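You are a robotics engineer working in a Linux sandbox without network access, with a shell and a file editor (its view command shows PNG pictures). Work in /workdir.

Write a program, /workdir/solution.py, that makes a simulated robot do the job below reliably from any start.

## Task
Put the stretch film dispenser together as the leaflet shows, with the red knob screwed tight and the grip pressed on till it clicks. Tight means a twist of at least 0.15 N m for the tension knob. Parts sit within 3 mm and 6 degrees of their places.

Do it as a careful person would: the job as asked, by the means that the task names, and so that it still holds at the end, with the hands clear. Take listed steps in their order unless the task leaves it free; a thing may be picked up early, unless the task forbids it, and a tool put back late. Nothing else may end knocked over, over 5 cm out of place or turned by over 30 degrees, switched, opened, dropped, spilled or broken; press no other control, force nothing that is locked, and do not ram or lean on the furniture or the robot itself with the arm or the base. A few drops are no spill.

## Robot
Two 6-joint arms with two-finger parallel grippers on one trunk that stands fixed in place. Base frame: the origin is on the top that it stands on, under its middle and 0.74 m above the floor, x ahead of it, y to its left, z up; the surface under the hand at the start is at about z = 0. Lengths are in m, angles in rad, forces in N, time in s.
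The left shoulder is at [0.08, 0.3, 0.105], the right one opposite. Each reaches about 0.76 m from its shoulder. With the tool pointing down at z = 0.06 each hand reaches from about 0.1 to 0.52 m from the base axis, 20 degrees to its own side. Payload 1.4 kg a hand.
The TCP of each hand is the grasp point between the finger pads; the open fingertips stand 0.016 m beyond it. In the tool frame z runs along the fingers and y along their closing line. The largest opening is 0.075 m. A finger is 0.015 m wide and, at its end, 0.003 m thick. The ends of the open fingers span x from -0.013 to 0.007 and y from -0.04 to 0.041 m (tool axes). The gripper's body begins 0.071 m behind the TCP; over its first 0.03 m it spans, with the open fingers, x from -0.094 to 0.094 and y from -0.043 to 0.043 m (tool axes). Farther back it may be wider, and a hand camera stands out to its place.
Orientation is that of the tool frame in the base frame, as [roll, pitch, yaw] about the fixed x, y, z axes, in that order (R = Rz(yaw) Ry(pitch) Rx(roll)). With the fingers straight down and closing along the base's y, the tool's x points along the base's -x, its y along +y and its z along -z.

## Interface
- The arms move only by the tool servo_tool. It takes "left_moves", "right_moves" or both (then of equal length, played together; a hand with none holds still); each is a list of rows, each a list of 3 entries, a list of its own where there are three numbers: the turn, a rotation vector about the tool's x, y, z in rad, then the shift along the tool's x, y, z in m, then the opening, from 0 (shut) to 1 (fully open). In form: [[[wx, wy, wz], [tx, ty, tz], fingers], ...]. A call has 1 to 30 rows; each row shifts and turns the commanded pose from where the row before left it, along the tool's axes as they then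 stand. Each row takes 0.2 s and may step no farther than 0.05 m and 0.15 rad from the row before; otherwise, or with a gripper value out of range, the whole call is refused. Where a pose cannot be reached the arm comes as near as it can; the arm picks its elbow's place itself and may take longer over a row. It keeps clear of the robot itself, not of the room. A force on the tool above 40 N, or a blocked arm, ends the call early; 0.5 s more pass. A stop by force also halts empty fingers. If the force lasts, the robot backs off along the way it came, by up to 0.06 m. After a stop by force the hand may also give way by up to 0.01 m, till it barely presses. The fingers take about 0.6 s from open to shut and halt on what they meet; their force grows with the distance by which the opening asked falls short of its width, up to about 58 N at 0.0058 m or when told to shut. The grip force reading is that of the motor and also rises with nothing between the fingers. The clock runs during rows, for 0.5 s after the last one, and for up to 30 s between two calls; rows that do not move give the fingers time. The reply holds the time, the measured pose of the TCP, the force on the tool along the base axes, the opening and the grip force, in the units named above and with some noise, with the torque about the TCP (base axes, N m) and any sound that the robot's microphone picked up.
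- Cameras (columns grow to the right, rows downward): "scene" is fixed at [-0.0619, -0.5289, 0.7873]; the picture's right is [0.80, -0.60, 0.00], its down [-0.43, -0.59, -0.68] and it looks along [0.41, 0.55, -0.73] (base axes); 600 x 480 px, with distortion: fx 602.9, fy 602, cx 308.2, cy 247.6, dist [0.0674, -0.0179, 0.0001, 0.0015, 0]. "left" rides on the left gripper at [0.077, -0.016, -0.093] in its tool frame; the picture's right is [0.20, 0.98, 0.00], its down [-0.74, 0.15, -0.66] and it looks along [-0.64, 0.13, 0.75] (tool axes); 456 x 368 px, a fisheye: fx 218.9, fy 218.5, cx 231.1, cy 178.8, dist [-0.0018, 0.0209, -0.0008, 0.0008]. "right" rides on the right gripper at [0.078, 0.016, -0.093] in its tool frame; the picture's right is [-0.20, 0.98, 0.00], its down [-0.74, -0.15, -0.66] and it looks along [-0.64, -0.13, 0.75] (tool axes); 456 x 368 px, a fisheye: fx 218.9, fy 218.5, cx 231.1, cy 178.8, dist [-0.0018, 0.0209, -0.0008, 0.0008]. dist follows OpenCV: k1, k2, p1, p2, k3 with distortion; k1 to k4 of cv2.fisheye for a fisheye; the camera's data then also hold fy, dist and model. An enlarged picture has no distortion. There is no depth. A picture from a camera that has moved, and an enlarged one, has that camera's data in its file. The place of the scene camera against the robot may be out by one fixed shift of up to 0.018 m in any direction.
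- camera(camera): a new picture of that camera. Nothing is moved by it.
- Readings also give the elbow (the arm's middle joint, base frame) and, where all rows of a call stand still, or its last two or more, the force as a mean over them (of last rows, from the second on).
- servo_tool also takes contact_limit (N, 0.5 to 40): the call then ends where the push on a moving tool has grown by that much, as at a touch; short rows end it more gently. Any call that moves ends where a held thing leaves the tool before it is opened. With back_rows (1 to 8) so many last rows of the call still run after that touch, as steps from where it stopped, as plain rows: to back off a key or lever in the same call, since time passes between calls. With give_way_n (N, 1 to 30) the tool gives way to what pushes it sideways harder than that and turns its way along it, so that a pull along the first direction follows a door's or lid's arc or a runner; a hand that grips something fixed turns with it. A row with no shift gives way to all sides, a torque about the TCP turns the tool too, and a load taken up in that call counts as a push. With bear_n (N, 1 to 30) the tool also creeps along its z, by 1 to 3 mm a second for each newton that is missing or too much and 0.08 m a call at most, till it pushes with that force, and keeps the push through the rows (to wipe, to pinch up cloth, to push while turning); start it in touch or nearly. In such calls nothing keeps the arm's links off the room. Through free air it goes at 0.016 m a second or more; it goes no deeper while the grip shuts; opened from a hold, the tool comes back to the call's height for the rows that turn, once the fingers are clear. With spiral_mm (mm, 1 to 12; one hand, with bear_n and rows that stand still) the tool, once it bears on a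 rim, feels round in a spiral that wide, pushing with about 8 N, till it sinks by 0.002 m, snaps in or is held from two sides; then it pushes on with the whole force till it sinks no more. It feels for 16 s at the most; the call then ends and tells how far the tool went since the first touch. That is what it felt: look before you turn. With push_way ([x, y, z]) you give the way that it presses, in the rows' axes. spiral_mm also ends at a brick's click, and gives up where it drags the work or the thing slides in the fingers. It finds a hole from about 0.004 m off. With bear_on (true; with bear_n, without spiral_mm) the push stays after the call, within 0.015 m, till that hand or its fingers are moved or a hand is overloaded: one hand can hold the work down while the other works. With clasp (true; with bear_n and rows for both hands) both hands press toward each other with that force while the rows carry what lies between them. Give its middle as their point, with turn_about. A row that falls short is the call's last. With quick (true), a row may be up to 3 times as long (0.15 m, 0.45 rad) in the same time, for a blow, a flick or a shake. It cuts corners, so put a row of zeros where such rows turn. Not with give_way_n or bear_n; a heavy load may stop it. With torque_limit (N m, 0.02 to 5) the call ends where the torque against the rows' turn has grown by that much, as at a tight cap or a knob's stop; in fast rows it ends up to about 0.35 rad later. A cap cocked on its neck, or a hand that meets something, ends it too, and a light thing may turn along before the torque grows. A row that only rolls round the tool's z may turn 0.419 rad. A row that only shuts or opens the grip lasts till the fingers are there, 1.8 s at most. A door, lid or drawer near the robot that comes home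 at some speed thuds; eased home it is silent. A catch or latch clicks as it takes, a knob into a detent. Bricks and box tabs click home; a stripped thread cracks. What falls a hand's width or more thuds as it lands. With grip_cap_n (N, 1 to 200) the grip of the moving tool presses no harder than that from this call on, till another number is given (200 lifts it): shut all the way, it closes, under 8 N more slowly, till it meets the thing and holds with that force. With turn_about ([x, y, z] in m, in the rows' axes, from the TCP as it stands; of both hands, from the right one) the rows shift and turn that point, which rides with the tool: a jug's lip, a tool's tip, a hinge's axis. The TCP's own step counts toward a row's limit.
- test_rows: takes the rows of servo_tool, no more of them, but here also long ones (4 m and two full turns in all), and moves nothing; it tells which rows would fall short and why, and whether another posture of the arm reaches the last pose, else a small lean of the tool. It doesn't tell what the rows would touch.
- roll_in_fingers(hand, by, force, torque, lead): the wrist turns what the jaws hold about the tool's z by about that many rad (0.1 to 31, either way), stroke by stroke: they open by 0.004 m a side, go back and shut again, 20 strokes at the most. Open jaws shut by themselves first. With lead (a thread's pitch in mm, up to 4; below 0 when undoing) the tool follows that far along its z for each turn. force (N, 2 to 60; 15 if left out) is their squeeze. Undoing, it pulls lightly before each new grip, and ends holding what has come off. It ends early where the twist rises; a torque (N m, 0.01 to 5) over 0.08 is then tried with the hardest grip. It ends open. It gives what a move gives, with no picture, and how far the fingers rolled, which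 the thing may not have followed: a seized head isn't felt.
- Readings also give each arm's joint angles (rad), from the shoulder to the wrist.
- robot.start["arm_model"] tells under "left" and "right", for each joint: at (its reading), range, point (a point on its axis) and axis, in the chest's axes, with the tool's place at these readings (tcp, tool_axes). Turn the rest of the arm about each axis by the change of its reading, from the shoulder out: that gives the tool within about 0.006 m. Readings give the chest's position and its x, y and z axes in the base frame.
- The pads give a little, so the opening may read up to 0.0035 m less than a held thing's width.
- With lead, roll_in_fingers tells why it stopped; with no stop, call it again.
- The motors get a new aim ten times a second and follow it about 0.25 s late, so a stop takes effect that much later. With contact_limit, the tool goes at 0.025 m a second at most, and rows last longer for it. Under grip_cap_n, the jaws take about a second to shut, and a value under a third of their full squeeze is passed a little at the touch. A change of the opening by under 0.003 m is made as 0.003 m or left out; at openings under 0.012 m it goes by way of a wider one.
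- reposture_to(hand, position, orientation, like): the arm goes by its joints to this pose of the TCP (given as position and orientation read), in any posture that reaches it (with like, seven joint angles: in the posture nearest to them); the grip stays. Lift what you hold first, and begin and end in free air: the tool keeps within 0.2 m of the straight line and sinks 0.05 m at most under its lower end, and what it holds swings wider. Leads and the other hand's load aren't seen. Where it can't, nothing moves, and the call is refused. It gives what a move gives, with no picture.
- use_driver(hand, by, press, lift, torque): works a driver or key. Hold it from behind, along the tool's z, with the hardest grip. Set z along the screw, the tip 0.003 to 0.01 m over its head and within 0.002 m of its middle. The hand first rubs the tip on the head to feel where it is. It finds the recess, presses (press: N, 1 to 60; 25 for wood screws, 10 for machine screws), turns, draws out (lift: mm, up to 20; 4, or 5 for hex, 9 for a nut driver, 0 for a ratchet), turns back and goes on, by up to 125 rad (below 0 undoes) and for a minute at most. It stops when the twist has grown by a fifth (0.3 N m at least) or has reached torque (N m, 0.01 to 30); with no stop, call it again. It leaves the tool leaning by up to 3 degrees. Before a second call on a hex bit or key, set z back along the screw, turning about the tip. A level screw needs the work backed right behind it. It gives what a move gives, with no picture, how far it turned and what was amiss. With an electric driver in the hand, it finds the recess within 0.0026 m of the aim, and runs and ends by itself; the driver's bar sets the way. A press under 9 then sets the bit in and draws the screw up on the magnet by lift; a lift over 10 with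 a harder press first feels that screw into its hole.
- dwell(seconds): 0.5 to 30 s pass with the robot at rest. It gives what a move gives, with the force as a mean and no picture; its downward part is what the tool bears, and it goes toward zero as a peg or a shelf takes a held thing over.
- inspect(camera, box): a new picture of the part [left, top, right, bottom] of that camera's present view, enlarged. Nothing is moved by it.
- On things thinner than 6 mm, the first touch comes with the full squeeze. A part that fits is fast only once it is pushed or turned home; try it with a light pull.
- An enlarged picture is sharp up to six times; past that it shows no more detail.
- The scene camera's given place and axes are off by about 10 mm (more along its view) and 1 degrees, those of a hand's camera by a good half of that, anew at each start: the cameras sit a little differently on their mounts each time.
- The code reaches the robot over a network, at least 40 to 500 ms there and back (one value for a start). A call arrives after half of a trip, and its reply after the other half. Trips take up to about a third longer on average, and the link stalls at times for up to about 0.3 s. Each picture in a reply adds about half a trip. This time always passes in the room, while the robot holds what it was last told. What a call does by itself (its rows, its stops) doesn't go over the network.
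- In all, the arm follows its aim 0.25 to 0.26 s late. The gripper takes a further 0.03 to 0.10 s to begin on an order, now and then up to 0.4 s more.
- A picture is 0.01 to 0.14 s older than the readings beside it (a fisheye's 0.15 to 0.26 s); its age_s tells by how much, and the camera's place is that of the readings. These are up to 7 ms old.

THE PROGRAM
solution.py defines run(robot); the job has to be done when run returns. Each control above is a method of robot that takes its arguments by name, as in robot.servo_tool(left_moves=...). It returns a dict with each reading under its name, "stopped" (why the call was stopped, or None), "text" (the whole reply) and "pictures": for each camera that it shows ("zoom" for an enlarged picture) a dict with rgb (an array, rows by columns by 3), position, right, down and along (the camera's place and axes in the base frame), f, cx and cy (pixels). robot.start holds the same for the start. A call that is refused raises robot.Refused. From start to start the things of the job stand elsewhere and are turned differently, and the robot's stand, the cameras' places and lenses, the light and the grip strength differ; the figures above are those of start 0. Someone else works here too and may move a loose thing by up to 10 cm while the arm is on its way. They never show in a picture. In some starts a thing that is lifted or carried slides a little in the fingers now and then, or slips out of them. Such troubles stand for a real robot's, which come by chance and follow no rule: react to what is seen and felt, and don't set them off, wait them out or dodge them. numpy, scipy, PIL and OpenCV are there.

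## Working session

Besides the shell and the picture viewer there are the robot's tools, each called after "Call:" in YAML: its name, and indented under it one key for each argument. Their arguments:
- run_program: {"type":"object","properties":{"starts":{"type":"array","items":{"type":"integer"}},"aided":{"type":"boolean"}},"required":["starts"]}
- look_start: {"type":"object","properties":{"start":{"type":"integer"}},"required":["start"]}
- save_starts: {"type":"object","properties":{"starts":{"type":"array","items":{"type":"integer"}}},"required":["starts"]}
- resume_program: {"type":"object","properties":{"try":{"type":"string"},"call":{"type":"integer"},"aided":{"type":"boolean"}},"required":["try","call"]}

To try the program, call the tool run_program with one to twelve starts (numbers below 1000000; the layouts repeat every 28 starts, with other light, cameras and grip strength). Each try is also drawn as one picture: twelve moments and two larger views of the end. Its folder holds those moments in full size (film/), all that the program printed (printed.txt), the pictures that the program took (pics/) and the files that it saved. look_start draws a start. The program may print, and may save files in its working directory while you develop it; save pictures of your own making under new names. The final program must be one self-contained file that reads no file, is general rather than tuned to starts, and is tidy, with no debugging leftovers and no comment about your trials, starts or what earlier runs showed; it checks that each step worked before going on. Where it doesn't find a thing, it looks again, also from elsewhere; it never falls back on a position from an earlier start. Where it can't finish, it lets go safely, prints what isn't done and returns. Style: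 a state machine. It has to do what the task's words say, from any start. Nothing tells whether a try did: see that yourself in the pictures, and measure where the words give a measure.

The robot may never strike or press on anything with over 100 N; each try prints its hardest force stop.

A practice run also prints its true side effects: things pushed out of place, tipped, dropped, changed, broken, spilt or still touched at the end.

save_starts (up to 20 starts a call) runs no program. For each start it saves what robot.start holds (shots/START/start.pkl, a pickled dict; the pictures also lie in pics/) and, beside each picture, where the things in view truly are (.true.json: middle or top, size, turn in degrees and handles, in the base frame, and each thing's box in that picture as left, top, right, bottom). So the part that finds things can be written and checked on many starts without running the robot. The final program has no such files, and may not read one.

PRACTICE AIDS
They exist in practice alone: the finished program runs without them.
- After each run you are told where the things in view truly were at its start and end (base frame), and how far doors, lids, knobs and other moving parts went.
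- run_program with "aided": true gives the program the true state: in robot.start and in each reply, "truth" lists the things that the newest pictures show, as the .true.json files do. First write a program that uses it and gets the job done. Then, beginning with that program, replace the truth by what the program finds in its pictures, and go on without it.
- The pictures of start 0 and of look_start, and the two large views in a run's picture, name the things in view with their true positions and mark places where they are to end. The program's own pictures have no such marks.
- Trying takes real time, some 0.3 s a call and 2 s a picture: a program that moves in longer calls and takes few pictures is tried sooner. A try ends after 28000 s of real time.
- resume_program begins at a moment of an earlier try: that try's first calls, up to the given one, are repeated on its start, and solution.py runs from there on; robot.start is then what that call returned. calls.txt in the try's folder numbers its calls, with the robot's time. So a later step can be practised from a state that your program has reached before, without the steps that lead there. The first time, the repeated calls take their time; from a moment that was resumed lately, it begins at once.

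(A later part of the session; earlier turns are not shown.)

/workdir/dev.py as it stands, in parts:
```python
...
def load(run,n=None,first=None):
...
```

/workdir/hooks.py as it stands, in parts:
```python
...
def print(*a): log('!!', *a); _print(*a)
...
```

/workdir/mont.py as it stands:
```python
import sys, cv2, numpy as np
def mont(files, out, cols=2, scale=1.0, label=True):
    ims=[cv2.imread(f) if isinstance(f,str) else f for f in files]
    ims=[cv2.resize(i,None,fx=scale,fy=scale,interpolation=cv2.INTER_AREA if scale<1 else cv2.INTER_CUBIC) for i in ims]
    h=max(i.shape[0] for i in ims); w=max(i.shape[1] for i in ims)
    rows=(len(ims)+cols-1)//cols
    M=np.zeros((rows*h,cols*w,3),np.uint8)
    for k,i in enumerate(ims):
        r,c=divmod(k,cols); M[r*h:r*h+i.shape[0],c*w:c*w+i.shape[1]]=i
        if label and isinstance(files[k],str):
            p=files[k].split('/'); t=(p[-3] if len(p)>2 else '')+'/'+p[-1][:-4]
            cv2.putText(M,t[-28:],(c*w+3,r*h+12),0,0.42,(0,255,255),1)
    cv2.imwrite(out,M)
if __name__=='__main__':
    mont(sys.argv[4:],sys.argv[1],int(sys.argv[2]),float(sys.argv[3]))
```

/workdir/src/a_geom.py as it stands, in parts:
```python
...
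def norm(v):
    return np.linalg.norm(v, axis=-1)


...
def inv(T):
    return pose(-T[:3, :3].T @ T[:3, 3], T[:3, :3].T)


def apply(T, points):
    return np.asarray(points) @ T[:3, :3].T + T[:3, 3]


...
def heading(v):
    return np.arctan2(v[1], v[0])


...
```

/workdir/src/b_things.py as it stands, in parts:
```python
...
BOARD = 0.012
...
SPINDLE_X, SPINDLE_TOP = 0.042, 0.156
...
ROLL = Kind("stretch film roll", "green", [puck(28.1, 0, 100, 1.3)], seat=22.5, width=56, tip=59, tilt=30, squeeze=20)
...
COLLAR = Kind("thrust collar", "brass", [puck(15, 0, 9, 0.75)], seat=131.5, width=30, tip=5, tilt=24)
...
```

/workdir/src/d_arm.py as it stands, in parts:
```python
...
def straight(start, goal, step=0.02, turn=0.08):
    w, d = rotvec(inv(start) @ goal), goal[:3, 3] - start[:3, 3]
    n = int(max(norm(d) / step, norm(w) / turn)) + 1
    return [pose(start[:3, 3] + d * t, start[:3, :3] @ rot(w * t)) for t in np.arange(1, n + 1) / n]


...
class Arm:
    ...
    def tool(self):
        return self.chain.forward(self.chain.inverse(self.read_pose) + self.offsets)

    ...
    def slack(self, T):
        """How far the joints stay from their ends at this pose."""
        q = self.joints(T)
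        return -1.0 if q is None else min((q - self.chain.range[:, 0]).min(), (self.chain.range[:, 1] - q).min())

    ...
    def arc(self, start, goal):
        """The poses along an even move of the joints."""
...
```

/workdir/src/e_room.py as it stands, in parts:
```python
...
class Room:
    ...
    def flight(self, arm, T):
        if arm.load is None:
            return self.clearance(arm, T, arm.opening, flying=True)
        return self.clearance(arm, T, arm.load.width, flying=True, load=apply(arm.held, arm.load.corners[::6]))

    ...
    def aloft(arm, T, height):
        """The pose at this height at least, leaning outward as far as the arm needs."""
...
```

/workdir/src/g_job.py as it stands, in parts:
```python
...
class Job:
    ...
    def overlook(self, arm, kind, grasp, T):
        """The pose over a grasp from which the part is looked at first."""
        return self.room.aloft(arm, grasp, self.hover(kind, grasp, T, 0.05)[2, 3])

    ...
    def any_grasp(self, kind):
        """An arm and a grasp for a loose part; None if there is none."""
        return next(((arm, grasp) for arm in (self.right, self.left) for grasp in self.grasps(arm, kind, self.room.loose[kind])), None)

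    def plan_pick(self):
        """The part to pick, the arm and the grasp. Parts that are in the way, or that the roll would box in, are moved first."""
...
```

```bash
cd /workdir && sed -n 340,700p src/g_job.py; cat hooks.py
```

```text
    def at_knob(self, yaw):
        R = tool_axes(yaw, KNOB.tilt)
        return pose(self.knob[:3, 3] + Z * KNOB.tip - R @ TIP, R)

    def knob_yaws(self):
        """The headings with which the left hand can stand at the knob."""
        yaws = self.left.bearing(self.knob[:3, 3]) + np.arange(-70, 71) * DEG
        return yaws[[self.left.slack(self.at_knob(yaw)) > 0.07 for yaw in yaws]]

    def swing_round(self, goal):
        """Swing the open hand round the knob to this heading."""
        start = heading(np.cross(self.left.tool[:3, 1], Z))
        self.left.follow([self.at_knob(yaw) for yaw in np.linspace(start, goal, int(abs(goal - start) / 0.13) + 2)[1:]], rest=1)

    def twist_knob(self, sink):
        """Turn the held knob clockwise as far as the arm can, or till it is tight; tells whether it is tight."""
        arm, start = self.left, self.knob @ inv(self.left.held)
        idle = arm.read("ft_torque")[2]

        def turned(angle):
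            return raised(turn_about(self.knob[:3, 3], rot(-Z * angle)) @ start, -sink * min(1, 4 * angle))

        def angle_now():
            return -heading((arm.tool @ inv(start))[:3, 0])

        most = 0
        while most < 120 * DEG and arm.slack(turned(most + DEG)) > 0.075:
            most += DEG
        free = arm.follow([turned(a) for a in np.linspace(0, most, int(most / 0.13) + 2)[1:]], rest=2, torque_limit=0.3)
        load = arm.read("ft_torque")[2] - idle
        for step in range(16 if load > 0.2 or not free else 0):
            if load > TIGHT or angle_now() > most + DEG or (step > 4 and load < 0.15):
                break
            arm.line(turned(angle_now() + 3 * DEG), rest=2)
            load = arm.read("ft_torque")[2] - idle
        self.knob = pose(self.knob[:3, 3], rot(-Z * angle_now()) @ self.knob[:3, :3])
        return load > TIGHT

    def missing(self):
        held = [arm.load for arm in self.arms]
        return [kind for kind in (ROLL, KNOB, COLLAR, ORANGE_PLUG, DISC, GRIP, BLACK_PLUG)
                if kind not in self.room.things() and kind not in held]

    def lift_clear(self, arm):
        """Raise the fingertips, or the held part, over the rod that they are at."""
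        low = apply(arm.tool, [TIP] if arm.load is None else apply(arm.held, arm.load.corners))[:, 2].min()
        near = self.room.frame is not None and self.room.gap(arm.tool[None, :3, 3], self.room.loose) < 0.04
        rise = max(0.035, BOARD + self.kind.rod_top + 0.02 - low) if near else 0.05
        goal = self.room.aloft(arm, arm.tool, arm.tool[2, 3] + rise)
        arm.line(raised(arm.tool, rise) if goal is None or arm.load else goal, 0.012, rest=1)

    # ---- states

    def rise(self):
        for arm in self.arms:
            start = arm.tool
            for height, lean in ((0.17, 13), (0.24, 24)):
                arm.line(pose([start[0, 3], start[1, 3], height], tool_axes(0, lean * DEG)))
        return self.learn_fingers

    def learn_fingers(self):
        """See where the fingertips truly are in each hand's picture, against another background if need be."""
        for arm in self.arms:
            for yaw, reach, lean in ((25, 0.24, 28), (0, 0.27, 35), (45, 0.24, 45), (-20, 0.22, 25), (10, 0.3, 55)):
                self.park(arm, yaw, reach, lean)
                if fit_fingers(arm):
                    break
            else:
                raise Setback(f"the {arm.side} fingers were not made out")
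        return self.find_frame

    def find_frame(self):
        for attempt in range(3):
            for arm in self.lookouts(attempt):
                view = arm.look()
                for T, in sightings(view, FRAME, view.fingers):
                    fit = self.see_frame(arm, T, rough=True)
                    if fit:
                        self.sights = [fit.sight]
                        self.room.frame, _ = calibrate(self.arms, self.sights, fit.pose)
                        self.room.floor = BOARD + ROLL.height
                        return self.learn_arms
        raise Setback("the frame was not found")

    def learn_arms(self):
        """Look at the frame from many sides, to learn how the arms truly stand."""
        room = self.room
        for k, arm in enumerate(self.arms):
            self.use(arm)
            poses = room.vantages(arm, apply(room.frame, Z * 0.05), (0.22, 0.27, 0.33), (10, 20, 30, 42), 17, 0.045)
            been = [joints for j, joints, _ in self.sights if j == k]
            while poses and sum(sight[0] == k for sight in self.sights) < 6:
                novelty = [min([norm(arm.joints(T) - q) for q in been], default=0) for T in poses]
                room.travel(arm, poses.pop(int(np.argmax(novelty))), rest=1)
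                been.append(arm.joints(arm.tool))
                fit = self.see_frame(arm, room.frame, rough=True)
                if fit and fit.pose[:3, 0] @ room.frame[:3, 0] > 0.9:
                    self.sights.append(fit.sight)
                    room.frame, _ = calibrate(self.arms, self.sights, room.frame)
        self.frame = room.frame
        return self.survey

    def survey(self):
        """Look over the board till each part's place is known."""
        self.room.floor = BOARD + (ROLL.height if ROLL in self.missing() else 0.05)
        for attempt in range(3):
            for arm in self.lookouts(attempt):
                self.scan(arm, self.missing())
                if not self.missing():
                    return self.choose
        raise Setback("not found: " + ", ".join(kind.name for kind in self.missing()))

    def choose(self):
        """Go on with what the leaflet shows next."""
        room = self.room
        room.frame, room.floor = self.frame, BOARD
        if KNOB in room.fitted and not self.tight:
            return self.reach_knob
        if GRIP in room.fitted:
            return None if self.pressed else self.press
        self.kind = next(kind for kind in PARTS if kind not in room.fitted)
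        return self.survey if self.missing() else self.pick

    def pick(self):
        room = self.room
        kind, arm, (T, held) = self.plan_pick()
        self.use(arm)
        arm.opening = kind.opening
        room.travel(arm, self.overlook(arm, kind, T @ inv(held), T), rest=1)
        for above in (0.008, None):
            if not self.see_loose(arm, kind, [T]):
                arm.line(self.overlook(arm, kind, T @ inv(held), T), rest=1)
                self.scan(arm, [kind])
                return self.choose
            if norm(room.loose[kind][:3, 3] - T[:3, 3]) > 0.015:
                return self.choose
            T = room.loose[kind]
            grasp = T @ inv(held)
            if above:
                self.see_neighbours(arm, kind)
                if room.clearance(arm, grasp, kind.opening, [kind]) < 0.001:
                    return self.choose
                arm.line(self.hover(kind, grasp, T, above), 0.012, rest=1)
        arm.line(raised(grasp, 0.003), 0.008)
        arm.settle(grasp, 0.0008, 3)
        arm.held = inv(arm.tool) @ T
        del room.loose[kind]
        arm.shut(kind, kind.squeeze)
        arm.line(raised(arm.tool, 0.035), 0.008, rest=1)
        self.check_load(arm)
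        return self.carry

    def carry(self):
        """Fit the held part if this hand can; else set it down where it can be taken better."""
        arm, kind = self.arm, self.arm.load
        self.spin = self.plan_fitting(arm, kind, arm.held) if kind is self.kind and arm is self.fitter(kind) else None
        return self.relay if self.spin is None else self.thread

    def relay(self):
        arm, kind, room = self.arm, self.arm.load, self.room
        self.use(arm)
        T = self.plan_relay(arm, kind)
        room.travel(arm, raised(T, 0.035) @ inv(arm.held), rest=1)
        self.check_load(arm)
        arm.line(raised(T, 0.008) @ inv(arm.held), 0.008)
        arm.line(raised(T, -0.003) @ inv(arm.held), 0.004)
        room.loose[kind] = T
        arm.open(kind.opening)
        arm.line(self.hover(kind, arm.tool, T, 0.015), 0.012)
        return self.choose

    def thread(self):
        """Lower the part over its rod as far as the hand can follow it, and let it go."""
        arm, kind, room, top = self.arm, self.kind, self.room, self.kind.rod_top
        self.use(arm)
        room.travel(arm, self.on_rod(top + 0.03), rest=1)
        self.watch(arm, apply(room.frame, [kind.rod_x, 0, top + 0.015]))
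        self.enter(top)
        if kind is KNOB:
            return self.start_knob
        if kind is ROLL:
            self.lower(BLACK_PLUG.seat + BLACK_PLUG.height + 0.03)
            self.enter(BLACK_PLUG.seat + BLACK_PLUG.height)
        end = self.foot()
        while end > kind.seat and room.clearance(arm, self.on_rod(end - 0.001), kind.opening, room.fitted) > 0.007:
            end -= 0.001
        if not self.lower(end):
            raise Setback(f"the {kind.name} sticks on its rod")
        arm.open(kind.opening)
        if kind is GRIP:
            arm.line(pose(-0.06 * unit(arm.tool[:3, 2] * [1, 1, 0]) + Z * 0.02) @ arm.tool, 0.012, rest=1)
        else:
            self.lift_clear(arm)
        return self.check_seat

    def check_seat(self):
        """See that the part has come to rest in its place."""
        kind, room = self.kind, self.room
        for arm in (self.other(self.arm), self.arm):
            up = self.see_fitted(arm, kind)
            if up is not None and up < (0.02 if kind is GRIP else 0.003):
                room.fitted.append(kind)
                return self.choose
        return self.survey

    def start_knob(self):
        """Give the knob its first turn, so that the thread takes it."""
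        arm = self.left
        self.knob = self.on_rod(self.foot()) @ arm.held
        self.room.fitted.append(KNOB)
        self.twist_knob(0.003)
        arm.open(KNOB.opening)
        self.lift_clear(arm)
        return self.reach_knob

    def reach_knob(self):
        arm, room = self.left, self.room
        self.use(arm)
        arm.opening = KNOB.opening
        for turn in (0, 0.5, -0.5):
            yaw = arm.bearing(self.knob[:3, 3]) + turn
            room.travel(arm, room.aloft(arm, self.at_knob(yaw), self.at_knob(yaw)[2, 3] + 0.035), rest=1)
            if self.see_knob(arm):
                arm.line(self.at_knob(yaw), 0.008)
                return self.grip_knob
        room.fitted.remove(KNOB)
        raise Setback("the knob is not on the spindle")

    def grip_knob(self):
        """Go back round the knob and take it by two flats."""
        arm, first = self.left, self.knob_yaws().max()
        self.swing_round(first)
        self.see_knob(arm)
        yaw = first - (first - heading(self.knob[:3, 0]) + 4 * DEG) % (60 * DEG) + 4 * DEG
        self.swing_round(min(yaw, first))
        arm.held = inv(self.at_knob(min(yaw, first))) @ self.knob
        arm.shut(KNOB, KNOB.squeeze)
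        return self.turn_knob

    def turn_knob(self):
        arm = self.left
        tight = self.twist_knob(0.0005)
        arm.open(KNOB.opening)
        if not tight:
            return self.grip_knob
        self.see_knob(arm)
        self.lift_clear(arm)
        if (inv(self.room.frame) @ self.knob)[2, 3] > KNOB.seat + 0.004:
            raise Setback("the knob sticks before it is down")
        self.tight = True
        return self.choose

    def press(self):
        """Push the rubber grip down with the shut fingertips till it clicks."""
        room, arm = self.room, self.left
        self.use(arm)
        seat = room.frame @ seat_of(GRIP)
        for tilt in range(8, 40, 4):
            R = tool_axes(0, tilt * DEG)
            touch = pose(Z * GRIP.height - R @ TIP, R)
            spins = self.placings(arm, GRIP, inv(touch), [seat, raised(seat, 0.04)], [GRIP])
            if spins:
                break
        else:
            raise Setback("the top of the rubber grip cannot be reached")
        arm.opening = FULL_OPENING
        room.travel(arm, raised(seat, 0.04) @ spins[0] @ touch, rest=1)
        fit = self.see_frame(arm, room.frame)
        if fit:
            room.frame = levelled(fit.pose, [POST_X, 0, POST_TOP])
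        seat = room.frame @ seat_of(GRIP)
        arm.open(0)
        for up in (0.015, 0.008, 0.0):
            arm.line(raised(seat, up) @ spins[0] @ touch, 0.005)
        for step in range(16):
            arm.line(raised(arm.tool, -0.005), rest=2)
            if arm.clicked or arm.read("wrist_force")[2] > 33:
                break
        for step in range(10):
            arm.line(raised(arm.tool, 0.012), 0.006)
            if apply(arm.tool, TIP)[2] > apply(seat, Z * GRIP.height)[2] + 0.02:
                break
        arm.open(FULL_OPENING)
        self.see_fitted(arm, GRIP)
        self.pressed = True
        return self.choose

    def recover(self):
        """Get the working hand into free air and go on from what is known."""
        arm, room = self.arm, self.room
        if self.frame is None:
            return self.learn_fingers if room.frame is None else self.learn_arms
        if arm.load is KNOB and KNOB in room.fitted:
            arm.open(KNOB.opening)
        if room.flight(arm, arm.tool) < 0.015:
            self.lift_clear(arm)
        if arm.load and self.see_load(arm):
            return self.carry
        if arm.load:
            arm.open(FULL_OPENING)
        return self.choose

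    def finish(self):
        """Set down what is still held, take the hands away and tell what is not done."""
        for arm in self.arms:
            try:
                if arm.load and arm.load not in self.room.fitted:
                    self.lift_clear(arm)
                    self.relay()
            except self.troubles:
                arm.play([arm.row(pose(arm.tool[2, :3] * -0.01))] * 25, contact_limit=6)
            try:
                arm.open(arm.opening)
                if self.room.flight(arm, arm.tool) < 0.015:
                    self.lift_clear(arm)
                self.park(arm)
            except self.troubles as trouble:
                print("Setback:", trouble)
        undone = [f"the {kind.name} is not fitted" for kind in PARTS if kind not in self.room.fitted]
        undone += ["the knob is not tight"] * (not self.tight) + ["the grip has not clicked"] * (not self.pressed)
        print("Not done: " + "; ".join(undone) if undone else "The dispenser is put together.")


def run(robot):
    Job(robot).run()


# ======== dev hooks
import pickle, time, traceback, inspect as _insp
np.set_printoptions(precision=1, suppress=True, linewidth=170)
LOG = open('log.txt', 'w'); DUMP = []; N = [0]; TRUTH = {}
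_print = print
def log(*a): _print(*a, file=LOG, flush=True)
def print(*a): log('!!', *a); _print(*a)
def mm(v): return np.round(np.asarray(v) * 1e3, 1)
def tilt_of(T): return np.round(np.degrees([T[0, 2], T[1, 2]]), 1)
class Rec:
    def __init__(s, robot):
        s._r = robot; s.start = robot.start; s.Refused = robot.Refused
        for t in robot.start.get('truth', []): TRUTH[t['name']] = t
    def __getattr__(s, n):
        def f(**kw):
            r = getattr(s._r, n)(**kw); N[0] += 1
            for t in r.get('truth', []): TRUTH[t['name']] = t
            if n == 'servo_tool':
                for side in ('left', 'right'):
                    if side + '_moves' in kw:
                        rows = kw[side + '_moves']
                        extra = [l[:110] for l in r['text'].split('\n') if not l.startswith(('left', 'right', 'clock', 'chest', 'stop'))]
                        who = [fr.function for fr in _insp.stack()[1:7] if fr.function not in ('play', 'follow', 'run', 'w', 'f')][:2]
                        log(f" #{N[0]} {r['clock']}s {side[0]} {'<'.join(who)} n{len(rows)}", {k: v for k, v in kw.items() if 'moves' not in k} or '', mm(r[side + '_position']), 'F', r[side + '_wrist_force'], 'Tz', r[side + '_ft_torque'][2], 'w', r[side + '_grip_width'], r[side + '_grasp_force'], (r['stopped'] or '')[:80], extra or '')
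            DUMP.append(dict(n=N[0], call=n, kw=kw, r={k: v for k, v in r.items() if k not in ('truth',)}))
            return r
        return f
def overlay(view, local, T, cover, name):
    im = np.ascontiguousarray(view.rgb[:, :, ::-1]).copy()
    hid = view.mask(cover, 2 + int(0.006 * view.f[0]))
    for tone, P, uv, n in outline(view, local, T, hid):
        off, cl = find_edges(view, tone, uv, n, 3)
        for p, o, c in zip(uv, off, cl): cv2.circle(im, tuple((p * 4).astype(int)), 4, (0, 255, 0) if abs(o) < 1.5 and c > .3 else (0, 0, 255), -1, cv2.LINE_AA, 2)
    cv2.putText(im, name, (3, 14), 0, 0.5, (0, 255, 255), 1)
    return im
FITS = []; LAST = [None]
_Fi = Fit.__init__
def Fi(self, views, shape, expected, leeway, cover=(), start=None, reach=0.02):
    _Fi(self, views, shape, expected, leeway, cover, start, reach); FITS.append((self, views[0], shape, cover))
Fit.__init__ = Fi
def seen(owner, name, describe):
    old = owner[name] if isinstance(owner, dict) else getattr(owner, name)
    def w(*a, **k):
        del FITS[:]; out = old(*a, **k); good = out is not None and out is not False; LAST[0] = out
        if FITS:
            f, v, sh, cov = max(FITS, key=lambda q: q[0].support)
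            tag = f'{N[0]:03d}_{name}'
            cv2.imwrite(tag + '.jpg', overlay(v, sh, f.T, cov, f'{tag} {f.support:.2f} {"ok" if good else "NO"}'))
            log(f'{tag}', 'ok' if good else 'NO', f'{f.support:.2f} n{f.points}', {str(t): round(float(s), 2) for t, s in f.shares.items()} if len(f.shares) > 1 else '', *describe(f, *a)); del FITS[:]
        else: log(name, 'no view')
        return out
    if isinstance(owner, dict): owner[name] = w
    else: setattr(owner, name, w)
def vs_truth(kind, T):
    t = TRUTH.get(kind.name)
    return ('err', mm(apply(T, kind.middle if kind is not FRAME else Z * 0.078) - t['centre']), 'ttilt', t['tilt']) if t else ()
seen(globals(), 'fit_fingers', lambda f, arm: (arm.side, mm(untwist(inv(arm.given_mount) @ arm.mount)[:3]), np.degrees(untwist(inv(arm.given_mount) @ arm.mount)[3:])))
seen(Job, 'see_frame', lambda f, job, arm, T, *a: (arm.side, 'shift at tip', mm(apply(f.pose, [SPINDLE_X, 0, SPINDLE_TOP]) - apply(T, [SPINDLE_X, 0, SPINDLE_TOP])), 'tilt', tilt_of(f.pose), *vs_truth(FRAME, f.pose)))
seen(Job, 'see_loose', lambda f, job, arm, kind, T: (arm.side, kind.name, mm(f.pose[:3, 3]), 'shift', mm(f.pose[:3, 3] - T[0][:3, 3]), 'up', round(f.pose[2,2],1), 'tilt', tilt_of(f.pose), *vs_truth(kind, f.pose)))
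seen(Job, 'see_load', lambda f, job, arm: (arm.side, arm.load.name, 'held', mm(arm.held[:3, 3]), 'axis', np.degrees(np.arcsin(arm.held[:2, 2])), *vs_truth(arm.load, f.pose)))
seen(Job, 'see_from_side', lambda f, job, arm, T: ('own', mm(T[:3, 3]), tilt_of(T), *(('side', mm(LAST[0][:3, 3]), tilt_of(LAST[0])) if LAST[0] is not None else ())))
seen(Job, 'see_fitted', lambda f, job, arm, kind: (arm.side, kind.name, LAST[0] and mm(LAST[0]), TRUTH.get(kind.name, {}).get('centre'), TRUTH.get(kind.name, {}).get('tilt')))
seen(Job, 'see_knob', lambda f, job, arm: (mm(apply(inv(job.room.frame), f.pose[:3, 3])), tilt_of(f.pose), *[TRUTH[KNOB.name][q] for q in ('centre', 'yaw', 'tilt')], 'frame', *[TRUTH[FRAME.name][q] for q in ('centre', 'yaw', 'tilt')]))
_si = Job.sight_in
def si(self, arm, *a):
    out = _si(self, arm, *a); T = inv(self.room.frame) @ arm.tool @ arm.held; t, f = TRUTH.get(arm.load.name), TRUTH.get(FRAME.name)
    log('   fused', mm(T[:3, 3]), tilt_of(T), 'middle', mm(apply(T, arm.load.middle)), *(('truly', mm(np.array(t['centre']) - f['centre'] + Z * 0.078), t['tilt']) if t else ())); return out
Job.sight_in = si
_cal = calibrate
def calibrate(arms, sights, frame):
    out = _cal(arms, sights, frame); log('calib', mm(out[0][:3, 3]), round(np.degrees(heading(out[0][:3, 0])), 1), out[1], *[np.degrees(a.offsets) for a in arms]); return out
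_line = Arm.line
def line(self, goal, *a, **k):
    out = _line(self, goal, *a, **k); T = self.tool; log('      miss', mm(T[:3, 3] - goal[:3, 3]), np.degrees(rotvec(T @ inv(goal))), *(('foot', mm(apply(inv(JOB[0].room.frame) @ T, self.held[:3, 3]))) if self.load and JOB[0].room.frame is not None else ())); return out
Arm.line = line
def state_hook(name):
    old = getattr(Job, name)
    def w(self):
        log(f'== {name}', getattr(self.kind, 'name', ''), getattr(self.arm, 'side', ''), f'call {N[0]} cpu {time.process_time():.0f}'); snapshot(self, name); return old(self)
    w.__name__ = name
    setattr(Job, name, w)
def snapshot(job, name):
    k = lambda x: None if x is None else x.name
    pickle.dump(dict(state=name, n=N[0], kind=k(job.kind), arm=getattr(job.arm, 'side', None), start={q: v for q, v in job.robot.start.items() if q != 'truth'} if N[0] == 0 else None,
        arms=[{**{q: v for q, v in vars(a).items() if q not in ('robot', 'readings', 'load', 'chain', 'lens')}, 'load': k(a.load)} for a in job.arms],
        room={**vars(job.room), 'loose': {q.name: v for q, v in job.room.loose.items()}, 'fitted': [q.name for q in job.room.fitted]},
        job={q: v for q, v in vars(job).items() if isinstance(v, (int, float, bool, str, np.ndarray))}), SNAP); SNAP.flush()
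SNAP = open('snap.pkl', 'wb'); JOB = []
for _n in STATES:
    if hasattr(Job, _n): state_hook(_n)
def run(robot):
    robot = Rec(robot)
    try:
        if RESUME:
            import base64, zlib
            first, S = pickle.loads(zlib.decompress(base64.b64decode(RESUME))); now = robot.start; robot.start = first
            job = Job(robot); JOB.append(job); K = {q.name: q for q in PARTS}; K[None] = None; N[0] = S['n']
            job.left.readings.update(now)
            for a, d in zip(job.arms, S['arms']): vars(a).update(d); a.load = K[d['load']]
            vars(job.room).update(S['room']); job.room.loose = {K[q]: v for q, v in S['room']['loose'].items()}; job.room.fitted = [K[q] for q in S['room']['fitted']]
            vars(job).update(S['job']); job.kind = K[S['kind']]; job.arm = S['arm'] and getattr(job, S['arm']); job.rise = getattr(job, S['state'])
        else:
            job = Job(robot); JOB.append(job)
        job.run()
    except Exception:
        log(traceback.format_exc()); _print(traceback.format_exc()[-200:])
    log('END calls', N[0], 'cpu', time.process_time())
    pickle.dump(DUMP, open('dump.pkl', 'wb'))
```

```bash
cd /workdir && cat build.py lg.sh cl.py ov.py dev.py ed.py tr.py plan_test.py; ls runs; ls runs/014_start8 | head -30
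```

```text
"""build.py [final] | build.py resume RUN CALL : concatenates src into solution.py"""
import glob,sys,pickle,zlib,base64,re
core=''.join(open(f).read() for f in sorted(glob.glob('src/*.py')))
def snaps(run):
    f=open(glob.glob(f'runs/{run}*')[0]+'/snap.pkl','rb'); out=[]
    while True:
        try: out.append(pickle.load(f))
        except EOFError: return out
if __name__=='__main__':
    if sys.argv[1:2]==['final']: open('solution.py','w').write(core); sys.exit()
    res=None
    if sys.argv[1:2]==['resume']:
        S=snaps(sys.argv[2]); first=(snaps(sys.argv[4]) if len(sys.argv)>4 else S)[0]['start']
        first['pictures']={k:{**v,'rgb':v['rgb']*0} for k,v in first['pictures'].items()}
        s=[q for q in S if q['n']==int(sys.argv[3])][-1]; s['start']=None
        res=base64.b64encode(zlib.compress(pickle.dumps((first,s)))).decode(); print('resume in',s['state'])
    states=re.findall(r'    def (\w+)\(self\):',core[core.index('# ---- states'):]); states=[s for s in states if s!='missing']
    extra=open('extra.py').read() if glob.glob('extra.py') else ''
    open('solution.py','w').write(core+'\n'+extra+f'\nRESUME={res!r}\nSTATES={states!r}\n'+open('hooks.py').read())
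#!/bin/bash
# lg.sh RUN[_startK] [from-pattern] [to-pattern] [mode: s short / f full]
d=$(ls -d runs/$1* | head -1)
sed -n "/${2:-== rise}/,/${3:-^END}/p" $d/log.txt | if [ "$4" = f ]; then cut -c1-210; else grep -v "^      miss\|^calib\|see_knob ok\|^== grip_knob\|^== turn_knob\|^== choose\|^== carry" | awk '!/^ #/ || /leant|heard|stopped|reach/' | sed "s/{'[a-z]*': [01]\.[^}]*} //" | cut -c1-220; fi
"""compact log: cl.py RUN from to  (one token per move)"""
import sys,glob,re
L=open(glob.glob(f'runs/{sys.argv[1]}*')[0]+'/log.txt').read().split('\n')
i=next(k for k,l in enumerate(L) if re.search(sys.argv[2],l)); n=int(sys.argv[3]); out=''; cnt=0
for l in L[i:]:
    m=re.match(r' #(\d+) \S+ (\w) (\S+) n\d+ .*?\[([^\]]*)\] F \[([^\]]*)\] Tz (\S+) w (\S+) \S+(.*)',l)
    if m:
        last=m
        if 'line' not in m[3] or len(sys.argv)>4: out+=f' |{m[1]}{m[2]} {m[3].split("<")[0]} z{m[4].split()[-1]} F({m[5].replace(" ","")}) T{m[6]}{m[8].rstrip()}'
        elif m[8].strip(): out+=f' |{m[1]}{m[8]}'
    elif 'miss' in l:
        f=re.search(r'foot \[(.*)\]',l)
        if f: out+=' ('+','.join(f[1].split())+f' F{last[5].split()[-1]})'
    elif l.startswith(('==','!!','   fused')) or 'see_fitted' in l or ' NO ' in l:
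        out+='\n'+re.sub(r' +',' ',l)[:130]; cnt+=1
        if cnt>=n: break
print(out)
import sys,glob
from mont import mont
run=glob.glob(f'runs/{sys.argv[1]}*')[0]
fs=[f for n in sys.argv[4:] for f in sorted(glob.glob(f'{run}/{int(n):03d}_*.jpg'))]
import cv2
mont([cv2.imread(f) for f in fs],'v/a.png',int(sys.argv[2]),float(sys.argv[3]))
import pickle,glob,time
from build import core,snaps
exec(core)
np.set_printoptions(precision=1,suppress=True,linewidth=170)
from mont import mont
def load(run,n=None,first=None):
    S=snaps(run); D=pickle.load(open(glob.glob(f'runs/{run}*')[0]+'/dump.pkl','rb'))
    class R: start=(snaps(first) if first else S)[0]['start']
    job=Job(R); s=[q for q in S if n is None or q['n']<=n][-1]; K={q.name:q for q in PARTS}; K[None]=None
    for a,d in zip(job.arms,s['arms']): vars(a).update(d); a.load=K[d['load']]
    vars(job.room).update(s['room']); job.room.loose={K[q]:v for q,v in s['room']['loose'].items()}; job.room.fitted=[K[q] for q in s['room']['fitted']]
    vars(job).update(s['job']); job.kind=K[s['kind']]; job.arm=s['arm'] and getattr(job,s['arm'])
    for d in D:
        if (n is None or d['n']<=n) and 'left_position' in d['r']: job.left.readings.update(d['r'])
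    return job,{d['n']:d for d in D}
def view_of(job,D,n):
    d=D[n]; arm=getattr(job,d['kw']['camera'])
    class Rb:
        camera=inspect=staticmethod(lambda **k:{'pictures':{arm.side:list(d['r']['pictures'].values())[0]}})
    old=arm.robot; arm.robot=Rb; v=arm.look(); arm.robot=old; return arm,v
def overlay(view,shape,T,cover=(),name=''):
    im=np.ascontiguousarray(view.rgb[:,:,::-1]).copy(); hid=view.mask(cover,2+int(0.006*view.f[0]))
    for tone,P,uv,n in outline(view,shape,inv(view.camera)@T,hid):
        off,cl=find_edges(view,tone,uv,n,3)
        for p,o,c in zip(uv,off,cl): cv2.circle(im,tuple((p*4).astype(int)),3,(0,255,0) if abs(o)<1.5 and c>.3 else (0,0,255),-1,cv2.LINE_AA,2)
    cv2.putText(im,name,(3,14),0,0.5,(0,255,255),1); return im
def sub(f,a,b,n=1):
    f='src/'+f if not f.startswith(('src','hooks','extra')) else f
    s=open(f).read(); assert a in s,(f,a); open(f,'w').write(s.replace(a,b,n))
def between(f,a,b,new):
    f='src/'+f if not f.startswith(('src','hooks','extra')) else f
    s=open(f).read(); i=s.index(a); j=s.index(b,i+1) if b else len(s); open(f,'w').write(s[:i]+new+s[j:])
import json,glob,sys
def truth(s):
    T={}
    for f in glob.glob(f'shots/{s}/pics/*.true.json'):
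        for t in json.load(open(f))['things']: T[t['name']]=t
    return T
if __name__=='__main__':
  for n in ['dispenser frame','brake disc','black core plug','stretch film roll','orange core plug','thrust collar','tension knob','rubber grip','grey work board','leaflet']:
    print(n)
    for s in range(20):
        t=truth(s).get(n)
        print('  ',s,None if t is None else (t['centre'],t['size'],t['yaw'],t['tilt']))
from dev import *
from tr import truth
import sys
def setup(s):
    class R: start=pickle.load(open(f'shots/{s}/start.pkl','rb'))
    job=Job(R); T=truth(s); room=job.room; room.floor=BOARD
    fy=T[FRAME.name]['centre'][1]
    job.frame=room.frame=pose([.325,fy,BOARD])
    for k in PARTS:
        t=T.get(k.name)
        if t is None: print('unseen',k.name); continue
        rest=resting_poses(k)[0]; c=np.array(t['centre'])*[1,1,0]
        room.loose[k]=pose(c,rot(Z*(t['yaw']*DEG if k is not GRIP else s*1.1)))@rest
    return job
if __name__=='__main__':
  for s in map(int,sys.argv[1:]) if sys.argv[1:] else range(20):
    job=setup(s); room=job.room; out=[]; t0=time.time()
    try:
        for kind in PARTS:
            job.kind=kind
            for it in range(5):
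                if kind not in room.loose: break
                k,arm,(T,held)=job.plan_pick(); del room.loose[k]; arm.held=held
                cl=room.clearance(arm,T@inv(held),k.opening)
                direct=k is kind and arm is job.fitter(k) and job.plan_fitting(arm,k,held) is not None
                out.append(f'{k.name.split()[0][:3]}{arm.side[0].upper()}{cl*1e3:.0f}'+('' if direct else '>'))
                if not direct: room.loose[k]=job.plan_relay(arm,k)
            room.fitted.append(kind)
    except Setback as e: out.append(str(e))
    print(s,round(room.frame[1,3],3),' '.join(out),f'{time.time()-t0:.0f}s')
001_start0
004_start0
005_start0
006_start0
006_start4
006_start8
007_start13
007_start4
008_start4
009_start4
010_start4
011_start4
012_start4
013_start0
013_start4
013_start8
014_start0
014_start11
014_start4
014_start8
006_fit_fingers.jpg
008_fit_fingers.jpg
011_see_frame.jpg
014_see_frame.jpg
016_see_frame.jpg
018_see_frame.jpg
020_see_frame.jpg
022_see_frame.jpg
024_see_frame.jpg
028_see_frame.jpg
030_see_frame.jpg
032_see_frame.jpg
034_see_frame.jpg
036_see_frame.jpg
038_see_frame.jpg
043_see_loose.jpg
044_see_loose.jpg
045_see_loose.jpg
046_see_loose.jpg
047_see_loose.jpg
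048_see_loose.jpg
049_see_loose.jpg
050_see_loose.jpg
051_see_loose.jpg
052_see_loose.jpg
055_see_loose.jpg
056_see_loose.jpg
057_see_loose.jpg
058_see_loose.jpg
059_see_loose.jpg
```

```bash
cd /workdir && grep -n "==\|!!" runs/014_start8/log.txt | head -50; echo; grep -n "==\|!!" runs/014_start11/log.txt | head -50
```

```text
1:== rise   call 0 cpu 1
10:== learn_fingers   call 4 cpu 1
15:== find_frame   call 8 cpu 2
21:== learn_arms  left call 14 cpu 2
57:== survey  right call 38 cpu 10
77:== choose  left call 59 cpu 20
78:== pick brake disc left call 59 cpu 20
96:== carry brake disc left call 71 cpu 22
97:== thread brake disc left call 71 cpu 22
130:== check_seat brake disc left call 90 cpu 23
133:== choose brake disc left call 92 cpu 24
134:== pick black core plug left call 92 cpu 24
136:!! Setback: there is no free way for the left arm
137:== recover black core plug left call 93 cpu 25
138:== choose black core plug left call 93 cpu 25
139:== pick black core plug left call 93 cpu 25
140:!! Setback: there is no free way for the left arm
141:== recover black core plug left call 93 cpu 25
142:== choose black core plug left call 93 cpu 25
143:== pick black core plug left call 93 cpu 25
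144:!! Setback: there is no free way for the left arm
145:== recover black core plug left call 93 cpu 26
146:== choose black core plug left call 93 cpu 26
147:== pick black core plug left call 93 cpu 26
148:!! Setback: there is no free way for the left arm
149:== recover black core plug left call 93 cpu 27
150:== choose black core plug left call 93 cpu 27
151:== pick black core plug left call 93 cpu 27
152:!! Setback: there is no free way for the left arm
153:== recover black core plug left call 93 cpu 28
154:== choose black core plug left call 93 cpu 28
155:== pick black core plug left call 93 cpu 28
156:!! Setback: there is no free way for the left arm
157:== recover black core plug left call 93 cpu 29
158:== choose black core plug left call 93 cpu 29
159:== pick black core plug left call 93 cpu 29
160:!! Setback: there is no free way for the left arm
161:== recover black core plug left call 93 cpu 29
162:== choose black core plug left call 93 cpu 29
163:== pick black core plug left call 93 cpu 29
164:!! Setback: there is no free way for the left arm
165:== recover black core plug left call 93 cpu 30
166:== choose black core plug left call 93 cpu 30
167:== pick black core plug left call 93 cpu 30
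168:!! Setback: there is no free way for the left arm
169:== recover black core plug left call 93 cpu 31
170:== choose black core plug left call 93 cpu 31
171:== pick black core plug left call 93 cpu 31
172:!! Setback: there is no free way for the left arm
173:== recover black core plug left call 93 cpu 31

1:== rise   call 0 cpu 1
10:== learn_fingers   call 4 cpu 1
15:== find_frame   call 8 cpu 2
22:== learn_arms  left call 15 cpu 3
58:== survey  right call 39 cpu 11
75:== choose  left call 57 cpu 20
76:== pick brake disc left call 57 cpu 20
90:== carry brake disc left call 67 cpu 21
91:== thread brake disc left call 67 cpu 21
126:== check_seat brake disc left call 87 cpu 23
129:== choose brake disc left call 89 cpu 23
130:== pick black core plug left call 89 cpu 23
149:== carry black core plug left call 102 cpu 24
150:== thread black core plug left call 102 cpu 24
185:== check_seat black core plug left call 122 cpu 25
188:== choose black core plug left call 124 cpu 26
189:== pick stretch film roll left call 124 cpu 26
206:== carry stretch film roll left call 135 cpu 27
207:== thread stretch film roll left call 135 cpu 27
261:== check_seat stretch film roll left call 166 cpu 29
264:== choose stretch film roll left call 168 cpu 30
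265:== pick orange core plug left call 168 cpu 30
284:== carry orange core plug right call 181 cpu 31
285:== relay orange core plug right call 181 cpu 31
295:== choose orange core plug right call 187 cpu 33
296:== pick orange core plug right call 187 cpu 33
315:== carry orange core plug left call 199 cpu 34
316:== thread orange core plug left call 199 cpu 34
347:== check_seat orange core plug left call 217 cpu 36
350:== choose orange core plug left call 219 cpu 36
351:== pick thrust collar left call 219 cpu 36
352:!! Setback: the thrust collar cannot be gripped where it is
353:== recover thrust collar left call 219 cpu 37
354:== choose thrust collar left call 219 cpu 37
355:== pick thrust collar left call 219 cpu 37
356:!! Setback: the thrust collar cannot be gripped where it is
357:== recover thrust collar left call 219 cpu 38
358:== choose thrust collar left call 219 cpu 38
359:== pick thrust collar left call 219 cpu 38
360:!! Setback: the thrust collar cannot be gripped where it is
361:== recover thrust collar left call 219 cpu 38
362:== choose thrust collar left call 219 cpu 38
363:== pick thrust collar left call 219 cpu 38
364:!! Setback: the thrust collar cannot be gripped where it is
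365:== recover thrust collar left call 219 cpu 39
366:== choose thrust collar left call 219 cpu 39
367:== pick thrust collar left call 219 cpu 39
368:!! Setback: the thrust collar cannot be gripped where it is
369:== recover thrust collar left call 219 cpu 40
370:== choose thrust collar left call 219 cpu 40
```

```bash
cd /workdir && cat > t8.py <<'E'
from dev import *
job,D=load('014_start8',93)
room=job.room; room.floor=BOARD
for k,T in room.loose.items(): print(k.name,(T[:3,3]*1e3),T[2,2].round(2))
print('frame',room.frame[:3,3]*1e3)
kind,arm,(T,held)=job.plan_pick()
print(kind.name,arm.side,arm.tool[:3,3]*1e3)
g=T@inv(held); o=job.overlook(arm,kind,g,T); arm.opening=kind.opening
print('grasp',g[:3,3]*1e3,np.degrees(heading(np.cross(g[:3,1],Z))),arm.slack(g),'over',o[:3,3]*1e3,arm.slack(o),room.flight(arm,o), 'start',room.flight(arm,arm.tool))
for h in (0,.08,.12,.16,.2,.24,.28,.32):
    up,over=room.aloft(arm,arm.tool,h),room.aloft(arm,o,h)
    print(h,up is not None,over is not None)
    if up is None or over is None: continue
    path=(straight(arm.tool,up,.03))+arm.arc(up,over)+straight(over,o,.025)
    print(np.array([room.flight(arm,U) for U in path])*1e3)
E
python3 t8.py
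cat > t11.py <<'E'
from dev import *
job,D=load('014_start11',124)
room=job.room; room.floor=BOARD; job.kind=ROLL
for k,T in room.loose.items(): print(k.name,(T[:3,3]*1e3),T[2,2].round(2))
print('frame',room.frame[:3,3]*1e3,[k.name for k in room.fitted])
spindle = apply(room.frame, X * SPINDLE_X)
print(norm((apply(room.loose[COLLAR], COLLAR.middle) - spindle)[:2]), job.any_grasp(COLLAR))
E
python3 t11.py
```

```text
Traceback (most recent call last):
  File "/workdir/t8.py", line 2, in <module>
    job,D=load('014_start8',93)
          ~~~~^^^^^^^^^^^^^^^^^
  File "/workdir/dev.py", line 9, in load
    job=Job(R); s=[q for q in S if n is None or q['n']<=n][-1]; K={q.name:q for q in PARTS}; K[None]=None
  File "<string>", line 842, in __init__
AttributeError: type object 'R' has no attribute 'Refused'
Traceback (most recent call last):
  File "/workdir/t11.py", line 2, in <module>
    job,D=load('014_start11',124)
          ~~~~^^^^^^^^^^^^^^^^^^^
  File "/workdir/dev.py", line 9, in load
    job=Job(R); s=[q for q in S if n is None or q['n']<=n][-1]; K={q.name:q for q in PARTS}; K[None]=None
  File "<string>", line 842, in __init__
AttributeError: type object 'R' has no attribute 'Refused'
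```

View /workdir/shots/11/pics/000_scene.png

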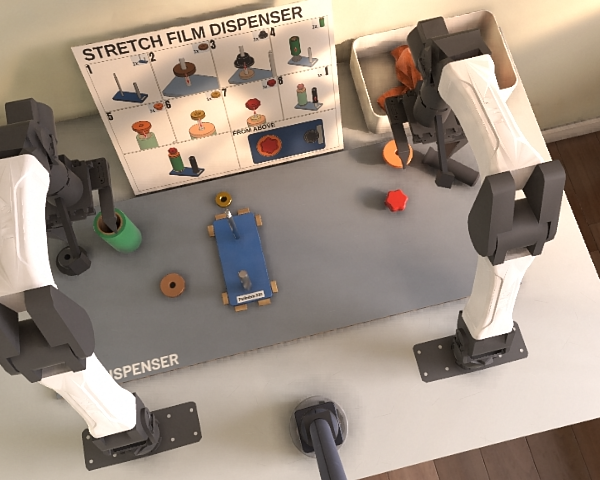

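```bash
cd /workdir && sed -i "s/class R: start=(snaps(first) if first else S)\[0\]\['start'\]/class R: start=(snaps(first) if first else S)[0]['start']; Refused=KeyError/" dev.py && sed -i "s/class R: start=pickle.load(open(f'shots\/{s}\/start.pkl','rb'))/class R: start=pickle.load(open(f'shots\/{s}\/start.pkl','rb')); Refused=KeyError/" plan_test.py && python3 t8.py; python3 t11.py; cat plan_rand.py
```

```text
stretch film roll [359.4 431.9  11.3] 1.0
black core plug [374.2 510.1  13.8] 1.0
tension knob [ 410.4 -251.    14.9] 1.0
thrust collar [456.7  -6.5  14. ] 1.0
orange core plug [457.2 -82.5  13.3] 1.0
rubber grip [ 267.1 -249.1   29.6] -0.02
frame [323.8 226.7  12. ]
black core plug left [353.9 229.8 198.3]
grasp [367.7 520.2  35.4] -58.112488048728935 0.14856402447316475 over [367.7 520.2 101.6] 0.13539753764541107 0.021531955835523225 start 0.034850917900082774
0 True True
[34.9 28.5 19.7 11.6  5.7  4.1  3.1 11.5 17.7 25.4 32.1 39.3 46.2 53.2 52.8 47.4 42.3 37.6 33.5 30.2 27.9 26.5 17.2  8.1  2.1 -0.9 -3.8 -6.8 -9.9 -7.1 -8.3 -0.8  5.8
 12.7 21.6 21.5]
0.08 True True
[34.9 28.5 19.7 11.6  5.7  4.1  3.1 11.5 17.7 25.4 32.1 39.3 46.2 53.2 52.8 47.4 42.3 37.6 33.5 30.2 27.9 26.5 17.2  8.1  2.1 -0.9 -3.8 -6.8 -9.9 -7.1 -8.3 -0.8  5.8
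 12.7 21.6 21.5]
0.12 True True
[34.9 28.4 19.6 11.6  6.1  5.6  5.2 13.3 20.1 27.9 34.9 42.5 49.5 56.8 54.6 49.6 44.9 40.7 37.1 34.4 32.4 25.2 17.3 11.9  9.3  6.8  4.2  1.7 -0.9  0.3  2.   8.6 16.6
 25.  23.  21.5]
0.16 True False
0.2 True False
0.24 True False
0.28 True False
0.32 True False
stretch film roll [426.1 270.6   7.2] 1.0
thrust collar [457.5  80.7   7.8] 1.0
tension knob [ 374.8 -241.4   13.8] 1.0
orange core plug [ 466.  -272.6   12.2] 1.0
rubber grip [ 455.6 -330.8   27.7] -0.03
frame [339.3  65.2  12. ] ['brake disc', 'black core plug']
0.0777703520779327 None
from plan_test import *
from multiprocessing import Pool
def one(seed):
    rng=np.random.default_rng(seed); s=seed%20; job=setup(s); room=job.room; out=[]; mover=PARTS[rng.integers(7)]; fy=room.frame[1,3]
    if GRIP in room.loose: T=room.loose[GRIP]; room.loose[GRIP]=turn_about(apply(T,GRIP.middle),rot(Z*rng.uniform(0,7)))@T
    try:
        for kind in PARTS:
            job.kind=kind
            if kind is mover:
                for _ in range(100):
                    T=pose(level(rng.uniform(0,7))*rng.uniform(.04,.1))@room.loose[kind]; c=apply(T,kind.corners)
                    if c[:,0].max()<.495 and abs(c[:,1]-fy+.065).max()<.43 and room.gap(c,[kind])>.012: room.loose[kind]=T; break
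            for it in range(6):
                if kind not in room.loose: break
                k,arm,(T,held)=job.plan_pick(); del room.loose[k]; arm.held=held
                cl=room.clearance(arm,T@inv(held),k.opening)
                direct=k is kind and arm is job.fitter(k) and job.plan_fitting(arm,k,held) is not None
                out.append(f'{k.name.split()[0][:3]}{arm.side[0].upper()}{cl*1e3:.0f}'+('' if direct else '>'))
                if not direct: room.loose[k]=job.plan_relay(arm,k)
            else: raise Setback('loop')
            room.fitted.append(kind)
    except Setback as e: return seed,mover.name,' '.join(out),str(e),(room.loose.get(kind,np.eye(4))[:3,3]-room.frame[:3,3])*1e3
if __name__=='__main__':
    with Pool(2) as p: R=p.map(one,range(int(sys.argv[1])))
    for r in R:
        if r: print(*r)
    print(sum(map(bool,R)),'of',len(R))
```

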